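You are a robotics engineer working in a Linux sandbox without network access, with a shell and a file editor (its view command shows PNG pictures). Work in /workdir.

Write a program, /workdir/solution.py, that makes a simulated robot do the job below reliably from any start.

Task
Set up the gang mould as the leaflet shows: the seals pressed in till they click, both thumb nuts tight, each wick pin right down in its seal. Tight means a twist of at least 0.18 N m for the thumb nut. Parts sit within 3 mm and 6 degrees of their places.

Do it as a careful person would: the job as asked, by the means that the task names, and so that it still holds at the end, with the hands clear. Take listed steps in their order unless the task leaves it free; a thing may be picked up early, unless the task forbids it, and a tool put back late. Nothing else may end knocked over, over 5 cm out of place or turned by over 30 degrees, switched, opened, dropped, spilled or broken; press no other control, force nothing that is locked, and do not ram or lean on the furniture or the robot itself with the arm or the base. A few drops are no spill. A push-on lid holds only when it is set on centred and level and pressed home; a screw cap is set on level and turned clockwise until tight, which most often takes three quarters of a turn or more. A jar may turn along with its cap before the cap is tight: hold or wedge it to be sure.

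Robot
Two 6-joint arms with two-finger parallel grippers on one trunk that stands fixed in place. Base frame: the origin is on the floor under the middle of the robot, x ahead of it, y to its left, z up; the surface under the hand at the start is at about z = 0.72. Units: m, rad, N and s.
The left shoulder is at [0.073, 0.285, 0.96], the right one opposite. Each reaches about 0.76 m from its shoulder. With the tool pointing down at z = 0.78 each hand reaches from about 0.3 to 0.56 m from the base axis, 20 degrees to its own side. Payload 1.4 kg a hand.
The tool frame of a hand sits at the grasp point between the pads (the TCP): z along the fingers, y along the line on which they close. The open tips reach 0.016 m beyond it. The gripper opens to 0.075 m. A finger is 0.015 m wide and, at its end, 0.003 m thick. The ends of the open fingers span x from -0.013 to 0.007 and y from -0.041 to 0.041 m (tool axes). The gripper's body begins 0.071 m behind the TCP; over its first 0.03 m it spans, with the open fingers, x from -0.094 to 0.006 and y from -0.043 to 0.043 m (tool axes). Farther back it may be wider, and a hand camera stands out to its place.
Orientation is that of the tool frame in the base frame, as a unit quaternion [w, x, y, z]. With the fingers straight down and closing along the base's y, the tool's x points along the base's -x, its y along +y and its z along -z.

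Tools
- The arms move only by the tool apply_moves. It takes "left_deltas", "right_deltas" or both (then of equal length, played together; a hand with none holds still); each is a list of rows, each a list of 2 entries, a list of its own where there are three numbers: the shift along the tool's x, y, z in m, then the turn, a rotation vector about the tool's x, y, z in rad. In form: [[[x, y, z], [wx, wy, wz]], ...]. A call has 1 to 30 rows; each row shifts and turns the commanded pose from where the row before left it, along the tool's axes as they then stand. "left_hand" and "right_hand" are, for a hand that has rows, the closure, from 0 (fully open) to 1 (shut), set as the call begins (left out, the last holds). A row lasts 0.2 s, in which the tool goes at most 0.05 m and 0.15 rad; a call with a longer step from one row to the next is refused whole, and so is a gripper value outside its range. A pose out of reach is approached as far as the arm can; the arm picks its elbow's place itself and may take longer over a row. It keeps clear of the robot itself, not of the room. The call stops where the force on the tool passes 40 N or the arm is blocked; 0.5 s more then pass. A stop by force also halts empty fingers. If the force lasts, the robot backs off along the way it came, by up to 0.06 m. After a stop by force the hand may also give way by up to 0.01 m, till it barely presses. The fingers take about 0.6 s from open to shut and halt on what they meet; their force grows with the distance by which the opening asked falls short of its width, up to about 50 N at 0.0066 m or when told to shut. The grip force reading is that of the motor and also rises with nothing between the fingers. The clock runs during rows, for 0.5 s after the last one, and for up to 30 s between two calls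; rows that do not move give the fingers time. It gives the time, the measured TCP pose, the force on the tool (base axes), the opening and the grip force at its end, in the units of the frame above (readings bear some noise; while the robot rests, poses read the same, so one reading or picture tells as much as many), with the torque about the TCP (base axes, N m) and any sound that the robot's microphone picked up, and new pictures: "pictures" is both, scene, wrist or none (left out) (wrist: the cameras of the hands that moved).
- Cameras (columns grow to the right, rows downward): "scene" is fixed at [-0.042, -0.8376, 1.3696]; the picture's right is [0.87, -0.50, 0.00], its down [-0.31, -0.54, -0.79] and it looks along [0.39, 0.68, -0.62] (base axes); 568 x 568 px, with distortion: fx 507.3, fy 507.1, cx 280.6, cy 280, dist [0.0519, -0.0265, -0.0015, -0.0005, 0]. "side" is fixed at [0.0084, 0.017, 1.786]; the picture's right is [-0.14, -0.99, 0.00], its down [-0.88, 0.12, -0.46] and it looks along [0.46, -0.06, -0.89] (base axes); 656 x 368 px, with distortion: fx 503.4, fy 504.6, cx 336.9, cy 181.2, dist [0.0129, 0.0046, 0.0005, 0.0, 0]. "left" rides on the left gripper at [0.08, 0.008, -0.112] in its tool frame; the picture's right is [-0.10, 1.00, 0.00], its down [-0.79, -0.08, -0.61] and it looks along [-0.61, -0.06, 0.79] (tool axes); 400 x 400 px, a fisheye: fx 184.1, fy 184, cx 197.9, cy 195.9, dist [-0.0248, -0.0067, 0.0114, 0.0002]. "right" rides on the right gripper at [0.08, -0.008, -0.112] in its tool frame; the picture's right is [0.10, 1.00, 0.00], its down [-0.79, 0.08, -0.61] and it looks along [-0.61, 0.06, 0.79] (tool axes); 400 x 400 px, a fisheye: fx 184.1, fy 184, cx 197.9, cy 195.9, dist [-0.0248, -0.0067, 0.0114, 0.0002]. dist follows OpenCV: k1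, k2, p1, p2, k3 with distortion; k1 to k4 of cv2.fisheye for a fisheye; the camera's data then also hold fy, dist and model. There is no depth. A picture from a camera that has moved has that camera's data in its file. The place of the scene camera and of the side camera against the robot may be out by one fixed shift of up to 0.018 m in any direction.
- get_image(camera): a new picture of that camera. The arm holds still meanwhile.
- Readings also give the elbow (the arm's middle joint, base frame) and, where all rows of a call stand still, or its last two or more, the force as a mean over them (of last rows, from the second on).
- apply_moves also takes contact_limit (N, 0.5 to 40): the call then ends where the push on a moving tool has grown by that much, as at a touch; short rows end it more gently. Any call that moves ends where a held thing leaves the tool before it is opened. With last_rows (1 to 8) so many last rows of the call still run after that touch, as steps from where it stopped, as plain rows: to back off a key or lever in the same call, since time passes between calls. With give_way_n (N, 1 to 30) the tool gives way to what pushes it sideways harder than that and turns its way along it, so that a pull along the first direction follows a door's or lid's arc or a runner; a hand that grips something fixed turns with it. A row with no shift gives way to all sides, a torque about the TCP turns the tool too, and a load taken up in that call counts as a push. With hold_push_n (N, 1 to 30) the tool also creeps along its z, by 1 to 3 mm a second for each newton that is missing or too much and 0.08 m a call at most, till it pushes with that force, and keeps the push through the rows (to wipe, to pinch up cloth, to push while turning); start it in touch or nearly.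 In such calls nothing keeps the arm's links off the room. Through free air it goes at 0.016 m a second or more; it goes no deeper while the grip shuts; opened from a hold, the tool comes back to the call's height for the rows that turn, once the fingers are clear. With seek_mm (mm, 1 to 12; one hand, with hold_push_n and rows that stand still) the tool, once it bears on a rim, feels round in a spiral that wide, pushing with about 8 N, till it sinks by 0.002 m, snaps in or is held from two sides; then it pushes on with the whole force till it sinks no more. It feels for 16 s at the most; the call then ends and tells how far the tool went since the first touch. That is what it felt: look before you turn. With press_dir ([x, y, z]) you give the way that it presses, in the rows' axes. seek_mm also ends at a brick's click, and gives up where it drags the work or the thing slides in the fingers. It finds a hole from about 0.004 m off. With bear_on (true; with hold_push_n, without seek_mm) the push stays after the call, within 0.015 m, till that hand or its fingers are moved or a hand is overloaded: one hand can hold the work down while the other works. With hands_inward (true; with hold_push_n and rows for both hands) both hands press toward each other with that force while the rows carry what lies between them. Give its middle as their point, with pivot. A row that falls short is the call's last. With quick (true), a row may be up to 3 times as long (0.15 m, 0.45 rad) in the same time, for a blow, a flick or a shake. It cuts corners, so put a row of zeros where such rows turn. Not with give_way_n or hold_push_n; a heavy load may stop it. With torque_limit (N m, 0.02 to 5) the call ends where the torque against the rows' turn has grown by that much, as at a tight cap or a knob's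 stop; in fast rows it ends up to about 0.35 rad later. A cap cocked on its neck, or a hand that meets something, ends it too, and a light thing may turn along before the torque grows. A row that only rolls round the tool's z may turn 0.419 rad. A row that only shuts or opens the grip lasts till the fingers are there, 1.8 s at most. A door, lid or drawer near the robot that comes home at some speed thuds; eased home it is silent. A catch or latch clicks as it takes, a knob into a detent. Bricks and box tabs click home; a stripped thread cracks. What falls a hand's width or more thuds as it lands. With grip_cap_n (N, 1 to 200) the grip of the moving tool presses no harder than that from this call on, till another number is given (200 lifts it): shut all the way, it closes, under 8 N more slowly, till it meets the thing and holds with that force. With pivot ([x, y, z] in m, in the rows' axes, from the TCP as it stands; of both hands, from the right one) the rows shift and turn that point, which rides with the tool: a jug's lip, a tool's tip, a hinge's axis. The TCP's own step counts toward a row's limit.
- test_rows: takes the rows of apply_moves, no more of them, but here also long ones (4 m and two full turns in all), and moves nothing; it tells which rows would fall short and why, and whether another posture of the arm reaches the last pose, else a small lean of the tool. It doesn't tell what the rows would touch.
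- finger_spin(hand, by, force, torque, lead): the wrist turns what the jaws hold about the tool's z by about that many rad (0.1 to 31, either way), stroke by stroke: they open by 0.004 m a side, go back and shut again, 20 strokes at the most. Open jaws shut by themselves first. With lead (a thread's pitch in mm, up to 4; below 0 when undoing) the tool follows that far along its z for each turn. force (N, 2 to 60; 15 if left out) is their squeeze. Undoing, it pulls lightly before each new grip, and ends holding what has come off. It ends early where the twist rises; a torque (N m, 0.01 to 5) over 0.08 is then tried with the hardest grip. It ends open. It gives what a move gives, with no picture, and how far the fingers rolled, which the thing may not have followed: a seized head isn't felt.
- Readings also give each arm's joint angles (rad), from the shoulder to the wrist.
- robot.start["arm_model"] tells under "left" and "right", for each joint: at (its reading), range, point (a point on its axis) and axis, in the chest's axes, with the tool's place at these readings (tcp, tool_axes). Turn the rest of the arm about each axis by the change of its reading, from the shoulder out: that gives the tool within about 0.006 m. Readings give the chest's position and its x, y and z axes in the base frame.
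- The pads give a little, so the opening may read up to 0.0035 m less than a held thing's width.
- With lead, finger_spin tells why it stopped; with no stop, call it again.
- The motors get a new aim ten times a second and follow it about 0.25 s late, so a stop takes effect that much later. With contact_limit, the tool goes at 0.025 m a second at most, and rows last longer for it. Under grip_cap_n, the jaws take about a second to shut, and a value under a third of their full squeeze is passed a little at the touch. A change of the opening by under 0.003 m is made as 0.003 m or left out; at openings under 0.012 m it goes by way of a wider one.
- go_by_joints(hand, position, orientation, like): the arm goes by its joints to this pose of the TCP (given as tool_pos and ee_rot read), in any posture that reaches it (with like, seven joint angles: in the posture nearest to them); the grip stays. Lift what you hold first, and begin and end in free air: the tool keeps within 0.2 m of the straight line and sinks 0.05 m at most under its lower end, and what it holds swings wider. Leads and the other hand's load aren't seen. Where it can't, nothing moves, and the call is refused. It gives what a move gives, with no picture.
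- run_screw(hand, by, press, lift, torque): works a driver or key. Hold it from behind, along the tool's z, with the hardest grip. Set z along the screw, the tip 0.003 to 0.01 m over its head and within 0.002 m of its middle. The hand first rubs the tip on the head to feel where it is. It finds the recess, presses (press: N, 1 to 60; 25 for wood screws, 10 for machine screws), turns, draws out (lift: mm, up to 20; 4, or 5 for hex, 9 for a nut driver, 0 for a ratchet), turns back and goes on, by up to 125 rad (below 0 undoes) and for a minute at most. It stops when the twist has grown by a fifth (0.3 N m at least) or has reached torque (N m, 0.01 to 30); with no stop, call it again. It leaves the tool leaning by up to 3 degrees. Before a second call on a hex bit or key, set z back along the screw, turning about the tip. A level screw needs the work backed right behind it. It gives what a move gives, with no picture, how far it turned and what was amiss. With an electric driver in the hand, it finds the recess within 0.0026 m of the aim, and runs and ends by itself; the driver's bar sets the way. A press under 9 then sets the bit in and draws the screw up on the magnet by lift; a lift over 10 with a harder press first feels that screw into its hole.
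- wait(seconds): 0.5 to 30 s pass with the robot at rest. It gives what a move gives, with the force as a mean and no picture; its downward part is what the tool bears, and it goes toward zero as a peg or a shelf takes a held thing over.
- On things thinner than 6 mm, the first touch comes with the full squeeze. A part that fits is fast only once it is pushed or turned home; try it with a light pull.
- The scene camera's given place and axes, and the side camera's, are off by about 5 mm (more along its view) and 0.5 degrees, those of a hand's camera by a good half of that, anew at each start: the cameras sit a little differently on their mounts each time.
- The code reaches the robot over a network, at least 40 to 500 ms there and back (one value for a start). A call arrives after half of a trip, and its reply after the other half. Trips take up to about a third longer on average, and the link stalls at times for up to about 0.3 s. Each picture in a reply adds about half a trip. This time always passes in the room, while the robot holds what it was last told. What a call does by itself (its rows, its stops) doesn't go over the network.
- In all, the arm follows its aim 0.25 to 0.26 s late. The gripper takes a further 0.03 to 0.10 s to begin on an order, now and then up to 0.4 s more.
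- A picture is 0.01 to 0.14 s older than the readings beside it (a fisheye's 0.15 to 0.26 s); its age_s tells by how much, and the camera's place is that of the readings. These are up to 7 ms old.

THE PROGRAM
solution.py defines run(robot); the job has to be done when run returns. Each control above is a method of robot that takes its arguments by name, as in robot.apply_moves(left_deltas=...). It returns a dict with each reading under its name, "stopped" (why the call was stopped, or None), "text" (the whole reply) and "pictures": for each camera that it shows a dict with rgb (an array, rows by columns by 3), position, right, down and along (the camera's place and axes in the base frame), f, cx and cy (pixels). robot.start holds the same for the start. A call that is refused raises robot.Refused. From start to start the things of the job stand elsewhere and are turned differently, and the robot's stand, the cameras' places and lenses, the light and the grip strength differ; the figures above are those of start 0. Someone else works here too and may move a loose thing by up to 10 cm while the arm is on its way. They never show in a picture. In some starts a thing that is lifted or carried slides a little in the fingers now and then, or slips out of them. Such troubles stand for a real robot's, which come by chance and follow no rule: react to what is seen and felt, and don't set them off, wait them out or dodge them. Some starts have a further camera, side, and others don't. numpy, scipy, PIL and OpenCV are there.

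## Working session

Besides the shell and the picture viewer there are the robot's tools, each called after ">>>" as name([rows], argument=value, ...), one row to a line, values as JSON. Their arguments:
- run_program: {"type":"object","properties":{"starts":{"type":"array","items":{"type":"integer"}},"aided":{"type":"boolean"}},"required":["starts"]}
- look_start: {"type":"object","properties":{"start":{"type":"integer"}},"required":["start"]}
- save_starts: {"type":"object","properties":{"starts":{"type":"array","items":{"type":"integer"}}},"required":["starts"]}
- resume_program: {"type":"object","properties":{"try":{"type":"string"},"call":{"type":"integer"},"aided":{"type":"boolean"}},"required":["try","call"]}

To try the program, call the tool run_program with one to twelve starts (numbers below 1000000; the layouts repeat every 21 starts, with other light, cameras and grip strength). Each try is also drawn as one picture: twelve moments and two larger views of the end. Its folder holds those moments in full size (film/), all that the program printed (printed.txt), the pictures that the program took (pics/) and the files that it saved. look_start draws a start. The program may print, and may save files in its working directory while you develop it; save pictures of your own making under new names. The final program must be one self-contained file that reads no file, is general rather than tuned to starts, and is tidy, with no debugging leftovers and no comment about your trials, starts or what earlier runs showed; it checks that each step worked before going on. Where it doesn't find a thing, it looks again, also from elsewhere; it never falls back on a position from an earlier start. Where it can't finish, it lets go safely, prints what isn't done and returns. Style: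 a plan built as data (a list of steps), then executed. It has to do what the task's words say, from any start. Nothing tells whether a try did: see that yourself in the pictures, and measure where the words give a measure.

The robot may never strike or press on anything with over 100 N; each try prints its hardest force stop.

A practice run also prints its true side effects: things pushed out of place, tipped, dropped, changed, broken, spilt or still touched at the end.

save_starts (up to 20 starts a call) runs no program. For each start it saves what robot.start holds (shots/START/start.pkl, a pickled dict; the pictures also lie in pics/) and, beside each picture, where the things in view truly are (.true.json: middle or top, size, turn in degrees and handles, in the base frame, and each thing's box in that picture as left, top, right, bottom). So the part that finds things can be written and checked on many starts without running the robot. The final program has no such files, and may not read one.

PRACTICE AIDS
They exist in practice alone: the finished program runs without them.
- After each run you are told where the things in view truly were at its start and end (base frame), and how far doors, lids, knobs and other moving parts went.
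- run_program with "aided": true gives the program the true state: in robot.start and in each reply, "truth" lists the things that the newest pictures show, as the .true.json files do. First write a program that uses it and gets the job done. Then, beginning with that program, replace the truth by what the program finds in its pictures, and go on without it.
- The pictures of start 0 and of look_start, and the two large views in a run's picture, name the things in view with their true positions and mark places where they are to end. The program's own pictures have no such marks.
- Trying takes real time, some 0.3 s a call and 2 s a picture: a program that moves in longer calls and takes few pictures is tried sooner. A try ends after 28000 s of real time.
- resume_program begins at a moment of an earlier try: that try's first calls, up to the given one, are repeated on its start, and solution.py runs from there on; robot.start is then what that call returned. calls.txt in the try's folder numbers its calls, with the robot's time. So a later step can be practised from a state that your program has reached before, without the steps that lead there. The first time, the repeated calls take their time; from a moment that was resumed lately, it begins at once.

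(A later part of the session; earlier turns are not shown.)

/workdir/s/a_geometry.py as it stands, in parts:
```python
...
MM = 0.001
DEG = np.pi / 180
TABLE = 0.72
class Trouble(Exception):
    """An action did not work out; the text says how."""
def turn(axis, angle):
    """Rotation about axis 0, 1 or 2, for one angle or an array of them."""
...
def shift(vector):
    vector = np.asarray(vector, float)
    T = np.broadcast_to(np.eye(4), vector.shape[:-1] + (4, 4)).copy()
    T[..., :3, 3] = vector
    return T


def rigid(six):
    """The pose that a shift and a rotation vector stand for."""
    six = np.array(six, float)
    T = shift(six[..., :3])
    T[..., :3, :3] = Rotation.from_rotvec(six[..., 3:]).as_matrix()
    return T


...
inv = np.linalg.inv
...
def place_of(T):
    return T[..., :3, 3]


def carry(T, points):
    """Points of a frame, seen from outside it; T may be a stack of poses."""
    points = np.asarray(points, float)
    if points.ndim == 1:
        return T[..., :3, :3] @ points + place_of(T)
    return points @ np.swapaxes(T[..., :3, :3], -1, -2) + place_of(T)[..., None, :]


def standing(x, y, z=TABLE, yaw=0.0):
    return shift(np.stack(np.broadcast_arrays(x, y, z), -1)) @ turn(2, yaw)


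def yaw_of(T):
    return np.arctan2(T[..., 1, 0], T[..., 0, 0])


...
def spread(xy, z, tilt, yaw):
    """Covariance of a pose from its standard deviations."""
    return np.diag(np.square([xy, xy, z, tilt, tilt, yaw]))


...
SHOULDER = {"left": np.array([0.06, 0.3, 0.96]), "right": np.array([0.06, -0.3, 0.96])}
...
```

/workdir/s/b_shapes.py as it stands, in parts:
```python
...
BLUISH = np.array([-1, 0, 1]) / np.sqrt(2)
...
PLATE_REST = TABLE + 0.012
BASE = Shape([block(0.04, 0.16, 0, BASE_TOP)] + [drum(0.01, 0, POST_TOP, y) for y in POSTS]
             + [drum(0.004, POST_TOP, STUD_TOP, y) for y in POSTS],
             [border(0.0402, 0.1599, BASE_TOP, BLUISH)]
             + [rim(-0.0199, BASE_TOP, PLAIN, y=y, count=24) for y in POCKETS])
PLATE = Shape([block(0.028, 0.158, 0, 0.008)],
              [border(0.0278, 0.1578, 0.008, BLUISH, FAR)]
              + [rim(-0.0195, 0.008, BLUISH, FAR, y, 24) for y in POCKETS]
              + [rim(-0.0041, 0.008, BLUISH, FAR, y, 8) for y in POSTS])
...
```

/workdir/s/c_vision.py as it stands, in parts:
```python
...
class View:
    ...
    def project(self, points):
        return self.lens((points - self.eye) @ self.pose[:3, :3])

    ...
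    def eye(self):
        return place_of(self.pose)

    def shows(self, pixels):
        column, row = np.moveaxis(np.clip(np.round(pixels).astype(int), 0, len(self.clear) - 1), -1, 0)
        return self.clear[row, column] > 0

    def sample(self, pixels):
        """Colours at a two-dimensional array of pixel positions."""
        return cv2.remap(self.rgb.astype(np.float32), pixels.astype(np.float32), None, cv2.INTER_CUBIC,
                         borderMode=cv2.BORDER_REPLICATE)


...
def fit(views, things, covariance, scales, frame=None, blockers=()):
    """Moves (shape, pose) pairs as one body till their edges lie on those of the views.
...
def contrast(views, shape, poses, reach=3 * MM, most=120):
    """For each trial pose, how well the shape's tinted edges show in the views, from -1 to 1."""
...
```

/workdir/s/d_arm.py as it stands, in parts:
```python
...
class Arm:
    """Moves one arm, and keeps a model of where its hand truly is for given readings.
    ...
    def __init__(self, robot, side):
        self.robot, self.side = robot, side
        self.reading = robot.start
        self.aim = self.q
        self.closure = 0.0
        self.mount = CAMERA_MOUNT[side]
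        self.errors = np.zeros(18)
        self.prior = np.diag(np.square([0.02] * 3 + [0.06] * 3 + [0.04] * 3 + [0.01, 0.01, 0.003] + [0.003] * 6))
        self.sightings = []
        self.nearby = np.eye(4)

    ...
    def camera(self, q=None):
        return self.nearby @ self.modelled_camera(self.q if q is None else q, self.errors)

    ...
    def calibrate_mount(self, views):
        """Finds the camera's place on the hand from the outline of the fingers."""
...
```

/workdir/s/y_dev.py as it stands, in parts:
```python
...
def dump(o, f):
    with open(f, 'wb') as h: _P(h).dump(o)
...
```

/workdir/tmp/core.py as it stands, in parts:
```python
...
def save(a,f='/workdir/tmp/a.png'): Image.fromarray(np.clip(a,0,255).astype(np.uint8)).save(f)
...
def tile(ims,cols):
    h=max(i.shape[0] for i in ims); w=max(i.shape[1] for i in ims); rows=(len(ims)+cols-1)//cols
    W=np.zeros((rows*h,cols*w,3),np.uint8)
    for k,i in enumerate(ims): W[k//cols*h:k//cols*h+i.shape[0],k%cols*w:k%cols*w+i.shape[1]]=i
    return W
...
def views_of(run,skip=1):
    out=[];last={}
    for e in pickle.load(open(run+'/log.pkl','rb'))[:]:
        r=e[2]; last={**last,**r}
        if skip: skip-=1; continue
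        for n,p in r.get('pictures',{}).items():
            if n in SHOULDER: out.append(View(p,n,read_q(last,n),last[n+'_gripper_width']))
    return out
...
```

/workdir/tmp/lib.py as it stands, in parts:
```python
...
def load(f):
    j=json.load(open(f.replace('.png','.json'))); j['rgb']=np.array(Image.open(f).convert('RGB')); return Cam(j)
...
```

>>> run_program(starts=[46,48,56,59,52,53,5,13])

```text
start 46: the program ran to its end; ended at 59 s after 36 calls; force stops 0; side effects: none; picture: runs/006_start46/film.png
truly, at the start (base frame, m): mould tube middle [0.516, 0.188, 0.772], turned -53.0 degrees; centring cap middle [0.369, -0.335, 0.729], turned -173.0 degrees; wick pin middle [0.609, -0.266, 0.797], turned -90.0 degrees; mould tube middle [0.532, 0.356, 0.772], turned -93.0 degrees; centring cap middle [0.332, -0.263, 0.729], turned 112.0 degrees; wick pin middle [0.609, -0.312, 0.797], turned -90.0 degrees; mould tube middle [0.607, 0.281, 0.772], turned 161.0 degrees; centring cap middle [0.394, -0.408, 0.729], turned 91.0 degrees; wick pin middle [0.61, -0.357, 0.797], turned -90.0 degrees; mould tube middle [0.524, 0.269, 0.772], turned 43.0 degrees; centring cap middle [0.708, -0.3, 0.729], turned -41.0 degrees; wick pin middle [0.611, -0.404, 0.797], turned -90.0 degrees; clamp plate middle [0.39, -0.035, 0.736], turned -90.0 degrees; tip seal middle [0.341, 0.218, 0.729], turned -58.0 degrees; tip seal middle [0.397, 0.346, 0.729], turned 10.0 degrees; tip seal middle [0.407, 0.174, 0.729], turned 91.0 degrees
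truly, at the end (base frame, m): mould tube middle [0.516, 0.188, 0.772], turned -53.0 degrees; centring cap middle [0.369, -0.335, 0.729], turned -173.0 degrees; wick pin middle [0.609, -0.266, 0.797], turned -90.0 degrees; mould tube middle [0.532, 0.356, 0.772], turned -93.0 degrees; centring cap middle [0.332, -0.263, 0.729], turned 112.0 degrees; wick pin middle [0.609, -0.312, 0.797], turned -90.0 degrees; mould tube middle [0.607, 0.281, 0.772], turned 161.0 degrees; centring cap middle [0.394, -0.408, 0.729], turned 91.0 degrees; wick pin middle [0.61, -0.357, 0.797], turned -90.0 degrees; mould tube middle [0.524, 0.269, 0.772], turned 43.0 degrees; centring cap middle [0.708, -0.3, 0.729], turned -41.0 degrees; wick pin middle [0.611, -0.404, 0.797], turned -90.0 degrees; clamp plate middle [0.39, -0.035, 0.736], turned -90.0 degrees; tip seal middle [0.341, 0.218, 0.729], turned -58.0 degrees; tip seal middle [0.397, 0.346, 0.729], turned 10.0 degrees; tip seal middle [0.407, 0.174, 0.729], turned 91.0 degrees

start 48: the program ran to its end; ended at 53 s after 36 calls; force stops 0; side effects: none; picture: runs/006_start48/film.png
truly, at the start (base frame, m): mould tube middle [0.525, 0.241, 0.772], turned 93.0 degrees; centring cap middle [0.329, -0.359, 0.729], turned -65.0 degrees; wick pin middle [0.559, -0.216, 0.797], turned -90.0 degrees; mould tube middle [0.524, 0.321, 0.772], turned -110.0 degrees; centring cap middle [0.318, -0.236, 0.729], turned 54.0 degrees; wick pin middle [0.559, -0.262, 0.797], turned -90.0 degrees; mould tube middle [0.259, 0.102, 0.772], turned -44.0 degrees; centring cap middle [0.734, -0.274, 0.729], turned 19.0 degrees; wick pin middle [0.56, -0.307, 0.797], turned -90.0 degrees; mould tube middle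 [0.298, 0.386, 0.772], turned -60.0 degrees; centring cap middle [0.272, -0.042, 0.729], turned 3.0 degrees; wick pin middle [0.561, -0.354, 0.797], turned -90.0 degrees; clamp plate middle [0.34, 0.015, 0.736], turned -90.0 degrees; tip seal middle [0.295, 0.245, 0.729], turned -111.0 degrees; tip seal middle [0.38, 0.368, 0.729], turned -90.0 degrees; tip seal middle [0.369, 0.241, 0.729], turned 173.0 degrees
truly, at the end (base frame, m): mould tube middle [0.525, 0.241, 0.772], turned 93.0 degrees; centring cap middle [0.329, -0.359, 0.729], turned -65.0 degrees; wick pin middle [0.559, -0.216, 0.797], turned -90.0 degrees; mould tube middle [0.524, 0.321, 0.772], turned -110.0 degrees; centring cap middle [0.318, -0.236, 0.729], turned 54.0 degrees; wick pin middle [0.559, -0.262, 0.797], turned -90.0 degrees; mould tube middle [0.259, 0.102, 0.772], turned -44.0 degrees; centring cap middle [0.734, -0.274, 0.729], turned 19.0 degrees; wick pin middle [0.56, -0.307, 0.797], turned -90.0 degrees; mould tube middle [0.298, 0.386, 0.772], turned -60.0 degrees; centring cap middle [0.272, -0.042, 0.729], turned 3.0 degrees; wick pin middle [0.561, -0.354, 0.797], turned -90.0 degrees; clamp plate middle [0.34, 0.015, 0.736], turned -90.0 degrees; tip seal middle [0.295, 0.245, 0.729], turned -111.0 degrees; tip seal middle [0.38, 0.368, 0.729], turned -90.0 degrees; tip seal middle [0.369, 0.241, 0.729], turned 173.0 degrees

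start 56: the program ran to its end; ended at 62 s after 36 calls; force stops 0; side effects: none; picture: runs/006_start56/film.png
truly, at the start (base frame, m): mould tube middle [0.714, 0.287, 0.772], turned -177.0 degrees; centring cap middle [0.453, -0.224, 0.729], turned -115.0 degrees; wick pin middle [0.609, -0.216, 0.797], turned -90.0 degrees; mould tube middle [0.531, 0.415, 0.772], turned -49.0 degrees; centring cap middle [0.369, -0.256, 0.729], turned -126.0 degrees; wick pin middle [0.609, -0.262, 0.797], turned -90.0 degrees; mould tube middle [0.59, 0.248, 0.772], turned 101.0 degrees; centring cap middle [0.305, 0.005, 0.729], turned -145.0 degrees; wick pin middle [0.61, -0.307, 0.797], turned -90.0 degrees; mould tube middle [0.541, 0.341, 0.772], turned -178.0 degrees; centring cap middle [0.706, -0.285, 0.729], turned 140.0 degrees; wick pin middle [0.611, -0.354, 0.797], turned -90.0 degrees; clamp plate middle [0.39, 0.015, 0.736], turned -90.0 degrees; tip seal middle [0.38, 0.25, 0.729], turned -82.0 degrees; tip seal middle [0.401, 0.416, 0.729], turned 170.0 degrees; tip seal middle [0.464, 0.231, 0.729], turned -62.0 degrees
truly, at the end (base frame, m): mould tube middle [0.714, 0.287, 0.772], turned -177.0 degrees; centring cap middle [0.453, -0.224, 0.729], turned -115.0 degrees; wick pin middle [0.609, -0.216, 0.797], turned -90.0 degrees; mould tube middle [0.531, 0.415, 0.772], turned -49.0 degrees; centring cap middle [0.369, -0.256, 0.729], turned -126.0 degrees; wick pin middle [0.609, -0.262, 0.797], turned -90.0 degrees; mould tube middle [0.59, 0.248, 0.772], turned 101.0 degrees; centring cap middle [0.305, 0.005, 0.729], turned -145.0 degrees; wick pin middle [0.61, -0.307, 0.797], turned -90.0 degrees; mould tube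 middle [0.541, 0.341, 0.772], turned -178.0 degrees; centring cap middle [0.706, -0.285, 0.729], turned 140.0 degrees; wick pin middle [0.611, -0.354, 0.797], turned -90.0 degrees; clamp plate middle [0.39, 0.015, 0.736], turned -90.0 degrees; tip seal middle [0.38, 0.25, 0.729], turned -82.0 degrees; tip seal middle [0.401, 0.416, 0.729], turned 170.0 degrees; tip seal middle [0.464, 0.231, 0.729], turned -62.0 degrees

start 59: the program ran to its end; ended at 53 s after 36 calls; force stops 0; side effects: none; picture: runs/006_start59/film.png
truly, at the start (base frame, m): mould tube middle [0.538, 0.187, 0.772], turned -33.0 degrees; centring cap middle [0.401, -0.24, 0.729], turned 159.0 degrees; wick pin middle [0.609, -0.266, 0.797], turned -90.0 degrees; mould tube middle [0.464, 0.36, 0.772], turned 112.0 degrees; centring cap middle [0.342, -0.451, 0.729], turned -94.0 degrees; wick pin middle [0.609, -0.312, 0.797], turned -90.0 degrees; mould tube middle [0.663, 0.26, 0.772], turned -6.0 degrees; centring cap middle [0.718, -0.297, 0.729], turned -77.0 degrees; wick pin middle [0.61, -0.357, 0.797], turned -90.0 degrees; mould tube middle [0.546, 0.281, 0.772], turned -4.0 degrees; centring cap middle [0.557, -0.465, 0.729], turned -77.0 degrees; wick pin middle [0.611, -0.404, 0.797], turned -90.0 degrees; clamp plate middle [0.39, -0.035, 0.736], turned -90.0 degrees; tip seal middle [0.327, 0.217, 0.729], turned 119.0 degrees; tip seal middle [0.337, 0.322, 0.729], turned -108.0 degrees; tip seal middle [0.425, 0.184, 0.729], turned -92.0 degrees
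truly, at the end (base frame, m): mould tube middle [0.538, 0.187, 0.772], turned -33.0 degrees; centring cap middle [0.401, -0.24, 0.729], turned 159.0 degrees; wick pin middle [0.609, -0.266, 0.797], turned -90.0 degrees; mould tube middle [0.464, 0.36, 0.772], turned 112.0 degrees; centring cap middle [0.342, -0.451, 0.729], turned -94.0 degrees; wick pin middle [0.609, -0.312, 0.797], turned -90.0 degrees; mould tube middle [0.663, 0.26, 0.772], turned -6.0 degrees; centring cap middle [0.718, -0.297, 0.729], turned -77.0 degrees; wick pin middle [0.61, -0.357, 0.797], turned -90.0 degrees; mould tube middle [0.546, 0.281, 0.772], turned -4.0 degrees; centring cap middle [0.557, -0.465, 0.729], turned -77.0 degrees; wick pin middle [0.611, -0.404, 0.797], turned -90.0 degrees; clamp plate middle [0.39, -0.035, 0.736], turned -90.0 degrees; tip seal middle [0.327, 0.217, 0.729], turned 119.0 degrees; tip seal middle [0.337, 0.322, 0.729], turned -108.0 degrees; tip seal middle [0.425, 0.184, 0.729], turned -92.0 degrees

start 52: the program ran to its end; ended at 54 s after 36 calls; force stops 0; side effects: none; picture: runs/006_start52/film.png
truly, at the start (base frame, m): mould tube middle [0.354, -0.032, 0.772], turned 93.0 degrees; centring cap middle [0.465, -0.401, 0.729], turned 177.0 degrees; wick pin middle [0.659, -0.316, 0.797], turned -90.0 degrees; mould tube middle [0.529, 0.338, 0.772], turned 36.0 degrees; centring cap middle [0.354, -0.102, 0.729], turned -27.0 degrees; wick pin middle [0.659, -0.362, 0.797], turned -90.0 degrees; mould tube middle [0.647, 0.321, 0.772], turned -2.0 degrees; centring cap middle [0.466, -0.313, 0.729], turned 128.0 degrees; wick pin middle [0.66, -0.407, 0.797], turned -90.0 degrees; mould tube middle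 [0.637, 0.155, 0.772], turned -143.0 degrees; centring cap middle [0.446, -0.518, 0.729], turned -41.0 degrees; wick pin middle [0.661, -0.454, 0.797], turned -90.0 degrees; clamp plate middle [0.44, -0.085, 0.736], turned -90.0 degrees; tip seal middle [0.406, 0.118, 0.729], turned -67.0 degrees; tip seal middle [0.386, 0.276, 0.729], turned -130.0 degrees; tip seal middle [0.507, 0.154, 0.729], turned -84.0 degrees
truly, at the end (base frame, m): mould tube middle [0.354, -0.032, 0.772], turned 93.0 degrees; centring cap middle [0.465, -0.401, 0.729], turned 177.0 degrees; wick pin middle [0.659, -0.316, 0.797], turned -90.0 degrees; mould tube middle [0.529, 0.338, 0.772], turned 36.0 degrees; centring cap middle [0.354, -0.102, 0.729], turned -27.0 degrees; wick pin middle [0.659, -0.362, 0.797], turned -90.0 degrees; mould tube middle [0.647, 0.321, 0.772], turned -2.0 degrees; centring cap middle [0.466, -0.313, 0.729], turned 128.0 degrees; wick pin middle [0.66, -0.407, 0.797], turned -90.0 degrees; mould tube middle [0.637, 0.155, 0.772], turned -143.0 degrees; centring cap middle [0.446, -0.518, 0.729], turned -41.0 degrees; wick pin middle [0.661, -0.454, 0.797], turned -90.0 degrees; clamp plate middle [0.44, -0.085, 0.736], turned -90.0 degrees; tip seal middle [0.406, 0.118, 0.729], turned -67.0 degrees; tip seal middle [0.386, 0.276, 0.729], turned -130.0 degrees; tip seal middle [0.507, 0.154, 0.729], turned -84.0 degrees

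start 53: the program ran to its end; ended at 53 s after 36 calls; force stops 0; side effects: none; picture: runs/006_start53/film.png
truly, at the start (base frame, m): mould tube middle [0.463, 0.265, 0.772], turned -113.0 degrees; centring cap middle [0.357, -0.345, 0.729], turned 2.0 degrees; wick pin middle [0.559, -0.266, 0.797], turned -90.0 degrees; mould tube middle [0.643, 0.311, 0.772], turned 90.0 degrees; centring cap middle [0.472, -0.369, 0.729], turned 179.0 degrees; wick pin middle [0.559, -0.312, 0.797], turned -90.0 degrees; mould tube middle [0.424, 0.353, 0.772], turned 139.0 degrees; centring cap middle [0.251, -0.406, 0.729], turned -74.0 degrees; wick pin middle [0.56, -0.357, 0.797], turned -90.0 degrees; mould tube middle [0.278, 0.276, 0.772], turned -94.0 degrees; centring cap middle [0.249, -0.047, 0.729], turned 80.0 degrees; wick pin middle [0.561, -0.404, 0.797], turned -90.0 degrees; clamp plate middle [0.34, -0.037, 0.736], turned -92.0 degrees; tip seal middle [0.341, 0.159, 0.729], turned -96.0 degrees; tip seal middle [0.339, 0.401, 0.729], turned -53.0 degrees; tip seal middle [0.423, 0.166, 0.729], turned -103.0 degrees
truly, at the end (base frame, m): mould tube middle [0.463, 0.265, 0.772], turned -113.0 degrees; centring cap middle [0.357, -0.345, 0.729], turned 2.0 degrees; wick pin middle [0.559, -0.266, 0.797], turned -90.0 degrees; mould tube middle [0.643, 0.311, 0.772], turned 90.0 degrees; centring cap middle [0.472, -0.369, 0.729], turned 179.0 degrees; wick pin middle [0.559, -0.312, 0.797], turned -90.0 degrees; mould tube middle [0.424, 0.353, 0.772], turned 139.0 degrees; centring cap middle [0.251, -0.406, 0.729], turned -74.0 degrees; wick pin middle [0.56, -0.357, 0.797], turned -90.0 degrees; mould tube middle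 [0.278, 0.276, 0.772], turned -94.0 degrees; centring cap middle [0.249, -0.047, 0.729], turned 80.0 degrees; wick pin middle [0.561, -0.404, 0.797], turned -90.0 degrees; clamp plate middle [0.34, -0.037, 0.736], turned -92.0 degrees; tip seal middle [0.341, 0.159, 0.729], turned -96.0 degrees; tip seal middle [0.339, 0.401, 0.729], turned -53.0 degrees; tip seal middle [0.423, 0.166, 0.729], turned -103.0 degrees

start 5: the program ran to its end; ended at 67 s after 36 calls; force stops 0; side effects: none; picture: runs/006_start5/film.png
truly, at the start (base frame, m): mould tube middle [0.313, 0.32, 0.772], turned -6.0 degrees; centring cap middle [0.209, 0.007, 0.729], turned -64.0 degrees; wick pin middle [0.509, -0.216, 0.797], turned -90.0 degrees; mould tube middle [0.62, 0.327, 0.772], turned 43.0 degrees; centring cap middle [0.392, -0.415, 0.729], turned -99.0 degrees; wick pin middle [0.509, -0.262, 0.797], turned -90.0 degrees; mould tube middle [0.541, 0.254, 0.772], turned 22.0 degrees; centring cap middle [0.586, -0.296, 0.729], turned -82.0 degrees; wick pin middle [0.51, -0.307, 0.797], turned -90.0 degrees; mould tube middle [0.49, 0.366, 0.772], turned 179.0 degrees; centring cap middle [0.251, -0.407, 0.729], turned 135.0 degrees; wick pin middle [0.511, -0.354, 0.797], turned -90.0 degrees; clamp plate middle [0.29, 0.015, 0.736], turned -90.0 degrees; tip seal middle [0.274, 0.225, 0.729], turned -71.0 degrees; tip seal middle [0.282, 0.388, 0.729], turned -28.0 degrees; tip seal middle [0.47, 0.222, 0.729], turned 122.0 degrees
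truly, at the end (base frame, m): mould tube middle [0.313, 0.32, 0.772], turned -6.0 degrees; centring cap middle [0.209, 0.007, 0.729], turned -64.0 degrees; wick pin middle [0.509, -0.216, 0.797], turned -90.0 degrees; mould tube middle [0.62, 0.327, 0.772], turned 43.0 degrees; centring cap middle [0.392, -0.415, 0.729], turned -99.0 degrees; wick pin middle [0.509, -0.262, 0.797], turned -90.0 degrees; mould tube middle [0.541, 0.254, 0.772], turned 22.0 degrees; centring cap middle [0.586, -0.296, 0.729], turned -82.0 degrees; wick pin middle [0.51, -0.307, 0.797], turned -90.0 degrees; mould tube middle [0.49, 0.366, 0.772], turned 179.0 degrees; centring cap middle [0.251, -0.407, 0.729], turned 135.0 degrees; wick pin middle [0.511, -0.354, 0.797], turned -90.0 degrees; clamp plate middle [0.29, 0.015, 0.736], turned -90.0 degrees; tip seal middle [0.274, 0.225, 0.729], turned -71.0 degrees; tip seal middle [0.282, 0.388, 0.729], turned -28.0 degrees; tip seal middle [0.47, 0.222, 0.729], turned 122.0 degrees

start 13: the program ran to its end; ended at 52 s after 36 calls; force stops 0; side effects: none; picture: runs/006_start13/film.png
truly, at the start (base frame, m): mould tube middle [0.511, 0.379, 0.772], turned 105.0 degrees; centring cap middle [0.354, -0.362, 0.729], turned -85.0 degrees; wick pin middle [0.609, -0.216, 0.797], turned -90.0 degrees; mould tube middle [0.344, 0.39, 0.772], turned 64.0 degrees; centring cap middle [0.312, -0.142, 0.729], turned -107.0 degrees; wick pin middle [0.609, -0.262, 0.797], turned -90.0 degrees; mould tube middle [0.508, 0.456, 0.772], turned 83.0 degrees; centring cap middle [0.656, -0.439, 0.729], turned -62.0 degrees; wick pin middle [0.61, -0.307, 0.797], turned -90.0 degrees; mould tube middle [0.586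, 0.289, 0.772], turned 105.0 degrees; centring cap middle [0.546, -0.319, 0.729], turned 61.0 degrees; wick pin middle [0.611, -0.354, 0.797], turned -90.0 degrees; clamp plate middle [0.39, 0.015, 0.736], turned -90.0 degrees; tip seal middle [0.379, 0.289, 0.729], turned -107.0 degrees; tip seal middle [0.31, 0.231, 0.729], turned 169.0 degrees; tip seal middle [0.488, 0.241, 0.729], turned -53.0 degrees
truly, at the end (base frame, m): mould tube middle [0.511, 0.379, 0.772], turned 105.0 degrees; centring cap middle [0.354, -0.362, 0.729], turned -85.0 degrees; wick pin middle [0.609, -0.216, 0.797], turned -90.0 degrees; mould tube middle [0.344, 0.39, 0.772], turned 64.0 degrees; centring cap middle [0.312, -0.142, 0.729], turned -107.0 degrees; wick pin middle [0.609, -0.262, 0.797], turned -90.0 degrees; mould tube middle [0.508, 0.456, 0.772], turned 83.0 degrees; centring cap middle [0.656, -0.439, 0.729], turned -62.0 degrees; wick pin middle [0.61, -0.307, 0.797], turned -90.0 degrees; mould tube middle [0.586, 0.289, 0.772], turned 105.0 degrees; centring cap middle [0.546, -0.319, 0.729], turned 61.0 degrees; wick pin middle [0.611, -0.354, 0.797], turned -90.0 degrees; clamp plate middle [0.39, 0.015, 0.736], turned -90.0 degrees; tip seal middle [0.379, 0.289, 0.729], turned -107.0 degrees; tip seal middle [0.31, 0.231, 0.729], turned 169.0 degrees; tip seal middle [0.488, 0.241, 0.729], turned -53.0 degrees
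```

```bash
cd /workdir; tail -qn1 runs/006_*/notes.txt; cat runs/006_start46/notes.txt | head -16; cat > s/e_finding.py <<'E'
# ---------------------------------------------------------------- finding things

CELL = 2 * MM
GRID = np.stack(np.meshgrid(np.arange(0.15, 0.85, CELL), np.arange(-0.68, 0.62, CELL), indexing="ij"), -1)


def top_view(view, z):
    """The picture laid onto a level plane, and which of its cells the picture shows."""
    pixels = view.project(np.concatenate([GRID, np.full(GRID.shape[:2] + (1,), z)], -1))
    return view.sample(pixels), view.shows(pixels)


def find_plate(views):
    """A first pose of the plate on its rest: the blue strip that most views agree on."""
    votes, seen = np.zeros(GRID.shape[:2], np.float32), np.ones(GRID.shape[:2], np.float32)
    for view in views:
        colours, shown = top_view(view, PLATE_REST + 0.008)
        votes += shown & (colours @ BLUISH > 15)
        seen += shown
    best = (0, None)
    for yaw in np.arange(-40, 41, 2) * DEG:
        offsets = np.stack(np.meshgrid(*[np.arange(-90, 91) * CELL] * 2, indexing="ij"), -1)
        local = offsets @ turn(2, yaw)[:2, :2]
        strip = np.exp(-(local[..., 0] / 0.03) ** 2) * (abs(local[..., 1]) < 0.165)
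        score = cv2.filter2D(votes / seen, -1, strip / strip.sum(), borderType=cv2.BORDER_CONSTANT)
        if score.max() > best[0]:
            best = score.max(), standing(*GRID.reshape(-1, 2)[score.argmax()], PLATE_REST, yaw)
    if best[0] < 0.1:
        raise Trouble("the plate is not in view")
    return best[1]


def find_base(views, plate):
    """The grey strip that lies beside the plate."""
    trials = plate @ standing(*np.array(list(product(np.arange(-0.1, 0.28, 0.005), np.arange(-0.1, 0.11, 0.02),
                                                     [TABLE - PLATE_REST], np.arange(-12, 13, 4) * DEG))).T)
    trials = trials[abs(carry(inv(plate), place_of(trials))[:, 0]) > 0.06]
    pose = trials[contrast(views, BASE, trials, 5 * MM, 40).argmax()]
    trials = pose @ standing(*np.array(list(product(np.arange(-4, 5, 2) * MM, np.arange(-60, 61, 3) * MM, [0],
                                                    np.arange(-3, 4) * DEG))).T)
    pose = trials[contrast(views, BASE, trials).argmax()]
    match = fit(views, [(BASE, pose)], spread(0.005, 1e-5, 1e-5, 0.02), (3, 2, 1.5, 1, 1))
    if match.support < 0.3:
        raise Trouble("the base is not in view")
    return match.pose


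def aim_roughly(view, shape, pose):
    """Turns a view's camera so that the shape lands on its image."""
    for reach, step, width in ((8, 1.0, 5 * MM), (1, 0.5, 3 * MM)):
        angles = np.arange(-reach, reach + 0.1, step) * DEG
        turns = rigid([[0, 0, 0, a, b, 0] for a, b in product(angles, angles)])
        best = contrast([view], shape, view.pose @ turns @ inv(view.pose) @ pose, width).argmax()
        view.pose = view.pose @ inv(turns[best])


def sight(view, landmarks, slack, scales, blockers=()):
    """Corrects a view's camera pose by the landmarks in it; `slack` is how far it may be out (m, rad)."""
    match = fit([view], landmarks, spread(slack[0], slack[0], slack[1], slack[1]), scales, view.pose, blockers)
    if match.support < 0.4 or match.count * match.support < 40:
        return None
    view.pose = view.pose @ inv(match.pose) @ view.pose
    return match


def calibrate(arm, views, landmarks, rough):
    """Calibrates an arm by views of landmarks, and gives the views their true poses."""
    arm.sightings = []
    for view in views:
        view.pose = arm.camera(view.q)
        if rough:
            aim_roughly(view, *landmarks[0])
        match = sight(view, landmarks, (0.01, 0.04), (6, 5, 4, 3, 2, 1.5, 1) if rough else (3, 2, 1.5, 1, 1))
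        if match:
            arm.sightings.append((view.q, view.pose, match.covariance))
    if len(arm.sightings) < 3:
        raise Trouble(f"the {arm.side} camera does not show the mould well enough")
    arm.calibrate()
    for view in views:
        view.pose = arm.camera(view.q)
        sight(view, landmarks, (0.001, 0.002), (2, 1.5, 1), ())


E
cat > tmp/t2.py <<'E'
exec(open('/workdir/tmp/core.py').read())
class R: pass
def setup(run,verbose=True):
    L=pickle.load(open(run+'/log.pkl','rb')); r=R(); r.start=L[0][2]; V=views_of(run)[:16]; t=time.time()
    arms={s:Arm(r,s) for s in SHOULDER}; by={s:[v for v in V if v.side==s] for s in SHOULDER}
    for s,a in arms.items(): a.calibrate_mount(by[s])
    plate=find_plate(V)
    for s,a in arms.items(): calibrate(a,by[s],[(PLATE,plate)],True)
    n0=[len(a.sightings) for a in arms.values()]
    for s,a in arms.items(): calibrate(a,by[s],[(PLATE,plate)],False)
    base=find_base(V,plate)
    for k in range(2):
        for s,a in arms.items(): calibrate(a,by[s],[(PLATE,plate),(BASE,base)],False)
        m=fit(V,[(BASE,base)],spread(.005,1e-5,1e-5,.02),(1.5,1,1)); base=m.pose
    if verbose:
      print(run[-8:],'t%.1f'%(time.time()-t),'plate',(place_of(plate)[:2]*1000).round(1),np.degrees(yaw_of(plate)).round(1),'base',(place_of(inv(plate)@base)*1000).round(1),np.degrees(yaw_of(inv(plate)@base)).round(2),round(m.support,2),n0)
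      for s,a in arms.items():
        e=np.array([carry(c@inv(a.mount),[0,0,0])-carry(a.camera(q)@inv(a.mount),[0,0,0]) for q,c,_ in a.sightings])
        print('    ',len(a.sightings),np.degrees(a.errors[:6]).round(1),a.errors[6:9].round(2),(a.errors[9:12]*1000).round(1),'res',(e.std(0)*1000).round(1))
    return V,arms,plate,base
if __name__=='__main__':
  for run in sorted(glob.glob('runs/006_*')):
    V,arms,plate,base=setup(run); pickle.dump(([v.__dict__ for v in V],plate,base),open(run+'/views.pkl','wb'))
E
python tmp/t2.py
```

```text
real 43 sim 52.3 calls 36
real 46 sim 58.6 calls 36
real 43 sim 53.0 calls 36
real 50 sim 66.5 calls 36
real 49 sim 53.5 calls 36
real 47 sim 52.7 calls 36
real 53 sim 61.9 calls 36
real 47 sim 52.7 calls 36
left [3.3, -11.7, 11.6, -3.0, -1.8, -5.4]
left [-3.9, -5.9, 3.5, 6.6, -0.1, -4.0]
left [0.7, -3.4, 5.5, -10.6, 4.2, 4.9]
left [0.9, 4.6, -17.2, 12.5, -3.7, 5.4]
left [-1.0, -8.4, 10.0, 0.5, -3.9, -4.4]
left [-3.1, 9.1, -5.2, -1.7, 2.0, -6.3]
left [-4.9, 12.7, -11.3, 6.8, -1.7, -1.2]
left [-4.1, 2.6, 4.6, -5.5, 1.9, -1.2]
right [-2.6, 0.2, 0.7, -0.0, 1.6, 4.7]
right [4.0, -6.4, 6.2, 4.4, -0.3, 1.9]
right [-4.2, -2.9, 0.0, -6.1, 1.1, -1.2]
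right [-1.4, 0.1, -4.2, 1.4, 1.9, -9.3]
right [1.0, -4.6, 3.9, -1.3, -2.7, 1.7]
right [3.7, 3.0, -1.6, -3.8, -2.1, 5.7]
right [4.0, 6.7, -6.0, 7.4, 2.0, 2.0]
right [6.3, 11.5, -9.9, 3.1, 0.6, 7.0]
_start13 t3.0 plate [386.  14.] 2.0 base [133.9  -0.2 -12. ] -0.07 0.84 [7, 7]
     8 [ 2.4 -0.6 -0.2 -0.1 -1.5 -0.7] [0.03 0.02 0.02] [-12.5 -10.4   0.2] res [1.4 1.4 1.3]
     8 [ 1.7 -0.4  0.  -0.2  1.  -2.9] [-0.    0.02  0.02] [  9.1 -15.   -0.8] res [1.7 1.1 1.8]
_start46 t3.0 plate [382. -40.] 0.0 base [133.9   0.1 -12. ] -0.05 0.84 [7, 7]
     8 [-0.4 -0.4 -0.2  0.1  1.5  3.2] [0.02 0.02 0.02] [-5.9 -4.  -0.1] res [1.4 1.3 1. ]
     8 [-0.2 -0.8  0.2  1.1  0.5 -2.9] [0.01 0.03 0.02] [ 0.9 -6.6 -0.5] res [1.7 1.5 1.3]
_start48 t3.0 plate [338.   4.] 2.0 base [133.9  -0.  -12. ] -0.06 0.86 [7, 7]
     8 [ 1.6 -0.6  0.  -0.1  1.3 -1.6] [0.02 0.02 0.02] [ -8.6 -22.2  -0.2] res [1.3 0.9 0.6]
     8 [ 1.1 -0.7  0.6  0.4  2.  -1.7] [0.01 0.02 0.02] [ 14.4 -21.8  -1.3] res [1.5 0.9 0.8]
6_start5 t3.0 plate [286.  12.] 2.0 base [133.6   0.  -12. ] -0.09 0.83 [6, 6]
     8 [ 2.  -1.2  0.6 -1.  -1.8 -2.7] [0.02 0.03 0.03] [-11.1  -7.7  -0.8] res [2.9 1.  1.7]
     7 [ 1.5 -1.1  0.2 -1.8  0.7 -0.8] [0.02 0.03 0.02] [  2.2 -10.9  -1.2] res [2.1 0.8 1.4]
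_start52 t3.1 plate [440. -78.] 0.0 base [133.8  -0.  -12. ] 0.03 0.88 [7, 8]
     8 [ 0.8 -0.5  0.2  1.5 -2.5  2.1] [0.02 0.02 0.02] [ 9.5 11.5 -0.5] res [1.3 1.8 1.8]
     8 [ 0.4 -0.4 -0.   1.1 -0.6 -2.5] [0.01 0.02 0.02] [ 6.3  5.4 -0.3] res [1.  1.1 0.9]
_start53 t3.3 plate [330. -32.] -4.0 base [133.7   6.1 -12. ] 1.77 0.86 [7, 7]
     7 [-2.1 -0.7 -0.1 -1.8  0.7  3.7] [0.01 0.02 0.02] [-3.7 16.4 -1. ] res [1.3 1.  0.8]
     8 [-2.2 -0.7  0.2 -0.1  0.3  0.3] [0.02 0.03 0.02] [-17.4  15.4  -0.6] res [2.  1.2 0.7]
_start56 t3.3 plate [388.  28.] 0.0 base [134.3  -0.  -12. ] -0.03 0.87 [7, 7]
     8 [-0.7 -0.8 -0.3 -3.4  3.6 -1.3] [0.01 0.01 0.01] [-17.2   7.1  -0.4] res [0.8 1.7 0.8]
     8 [ 0.5 -0.1  0.6  4.4 -1.3 -1.2] [0.01 0.03 0.03] [20.9 13.8 -0.8] res [1.3 1.5 0.6]
_start59 t3.3 plate [388. -50.] 0.0 base [134.    0.1 -12. ] -0.03 0.87 [7, 7]
     8 [-0.2 -0.7 -0.   0.9  1.  -2. ] [0.02 0.03 0.03] [  4.5 -17.2  -0.2] res [1.2 1.3 1. ]
     8 [ 0.  -0.6 -0.2 -3.9  1.2  1.7] [0.01 0.02 0.02] [-17.5 -16.4  -0.7] res [1.4 1.1 1.4]
```

```bash
cd /workdir; cat >> s/e_finding.py <<'E'
def recentre(arms):
    """The planar motion that puts both modelled shoulders where they belong; it is taken out of the models."""
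    left, right = (SHOULDER[arm.side] + arm.errors[9:12] for arm in arms)
    angle = np.arctan2(left[0] - right[0], left[1] - right[1])
    motion = shift(SHOULDER["left"] * X) @ turn(2, angle) @ shift(-(left + right) / 2 * [1, 1, 0])
    for arm in arms:
        arm.errors[0] += angle
        arm.errors[9:11] = 0
    return motion


E
sed -i 's/\[0.01, 0.01, 0.003\] + \[0.003\] \* 6/[0.02, 0.02, 0.002] + [0.003] * 6/; s/self.errors = np.zeros(18)/self.errors = np.zeros(18)/' s/d_arm.py
python - <<'E'
import re
s=open('/workdir/tmp/t2.py').read()
s=s.replace("""    for s,a in arms.items(): calibrate(a,by[s],[(PLATE,plate)],False)
""","""    for s,a in arms.items(): calibrate(a,by[s],[(PLATE,plate)],False)
    G=recentre(list(arms.values())); plate=G@plate
    for a in arms.values(): a.prior[9:11,9:11]=np.eye(2)*.003**2
    for s,a in arms.items(): calibrate(a,by[s],[(PLATE,plate)],False)
""")
open('/workdir/tmp/t2.py','w').write(s)
E
python tmp/t2.py; cat > tmp/t3.py <<'E'
exec(open('/workdir/tmp/core.py').read())
def loadv(run):
    D,plate,base=pickle.load(open(run+'/views.pkl','rb')); V=[]
    for d in D: v=object.__new__(View); v.__dict__=d; V.append(v)
    return V,plate,base
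if __name__=='__main__':
  ims=[]
  for run in sorted(glob.glob('runs/006_*')):
    V,plate,base=loadv(run); S=[]
    for v in V:
        c,m=top_view(v,.735); c[~m]=np.nan; S.append(c)
    ims.append(np.nan_to_num(np.nanmedian(S,0))[::-1,::-1].clip(0,255).astype(np.uint8))
  save(tile(ims,2))
E
python tmp/t3.py 2>&1 | grep -v -i nan
```

```text
_start13 t4.0 plate [388.4  16.6] 0.2 base [133.9  -0.2 -12. ] -0.05 0.84 [7, 7]
     8 [ 0.7 -0.7 -0.1 -0.1 -1.5 -0.8] [0.02 0.02 0.02] [-1.5  1.7 -0.1] res [1.3 1.4 1.3]
     8 [-0.1 -0.4  0.  -0.2  1.  -2.9] [0.   0.02 0.02] [ 1.  -2.2 -0.3] res [1.7 1.2 1.6]
_start46 t4.2 plate [384.3 -37.2] -0.5 base [133.9   0.1 -12. ] -0.04 0.84 [7, 7]
     8 [-0.8 -0.5 -0.2  0.1  1.5  3.2] [0.02 0.02 0.02] [-0.8  1.1 -0.1] res [1.4 1.3 0.9]
     8 [-0.7 -0.8  0.2  1.1  0.5 -2.9] [0.01 0.03 0.02] [ 0.6 -0.8 -0.2] res [1.7 1.5 1.2]
_start48 t4.1 plate [334.9  15.9] -0.3 base [133.9  -0.  -12. ] -0.05 0.86 [7, 7]
     8 [-0.6 -0.6  0.1 -0.1  1.3 -1.8] [0.02 0.03 0.02] [-1.  -0.2 -0.2] res [1.2 0.9 0.6]
     8 [-0.9 -0.8  0.7  0.2  2.  -2. ] [0.01 0.03 0.03] [-0.5 -0.6 -0.6] res [1.6 0.9 0.8]
6_start5 t4.3 plate [288.9  16. ] 0.6 base [133.6   0.1 -12. ] -0.07 0.83 [6, 6]
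     8 [ 0.8 -1.2  0.7 -1.1 -1.8 -2.9] [0.02 0.04 0.03] [-1.7  0.9 -0.5] res [2.8 1.  1.7]
     7 [ 0.2 -1.2  0.5 -1.9  0.7 -0.9] [0.02 0.03 0.02] [-1.6 -1.9 -0.6] res [2.1 0.7 1.4]
_start52 t4.2 plate [431.6 -86.3] 0.1 base [133.8   0.  -12. ] 0.03 0.88 [7, 8]
     8 [ 0.9 -0.6  0.3  1.5 -2.5  2. ] [0.02 0.02 0.02] [ 0.7  2.4 -0.3] res [1.3 1.8 1.8]
     8 [ 0.4 -0.5  0.1  1.1 -0.6 -2.5] [0.01 0.02 0.02] [-1.4 -2.5 -0.3] res [1.1 1.2 0.9]
_start53 t4.4 plate [340.6 -41.5] -2.6 base [133.7   6.1 -12. ] 1.76 0.86 [7, 7]
     7 [-0.8 -0.7  0.  -1.9  0.8  3.8] [0.01 0.02 0.02] [-1.   0.8 -0.4] res [1.2 1.  0.8]
     8 [-0.9 -0.7  0.2 -0.2  0.3  0.4] [0.02 0.03 0.02] [-1.1 -0.1 -0.3] res [1.8 1.1 0.6]
_start56 t4.1 plate [387.4  -2.9] -3.6 base [134.3  -0.  -12. ] -0.02 0.87 [7, 7]
     8 [-4.2 -0.5 -0.5 -3.4  3.5 -1.3] [0.01 0.01 0.01] [-0.5 -2.4 -0.1] res [0.9 1.6 0.8]
     8 [-2.9 -0.1  0.6  4.3 -1.3 -1.4] [0.01 0.04 0.04] [ 1.8  1.6 -0.3] res [1.5 1.5 0.5]
_start59 t4.2 plate [395.5 -19.9] 2.3 base [134.1   0.1 -12. ] -0.04 0.87 [7, 7]
     8 [ 2.  -0.8  0.1  0.9  1.  -2. ] [0.02 0.03 0.03] [-0.4  0.  -0.1] res [1.2 1.3 1. ]
     8 [ 2.2 -0.5 -0.3 -3.9  1.2  1.7] [0.01 0.01 0.02] [ 0.1  0.3 -0.3] res [1.5 1.  1.4]
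```

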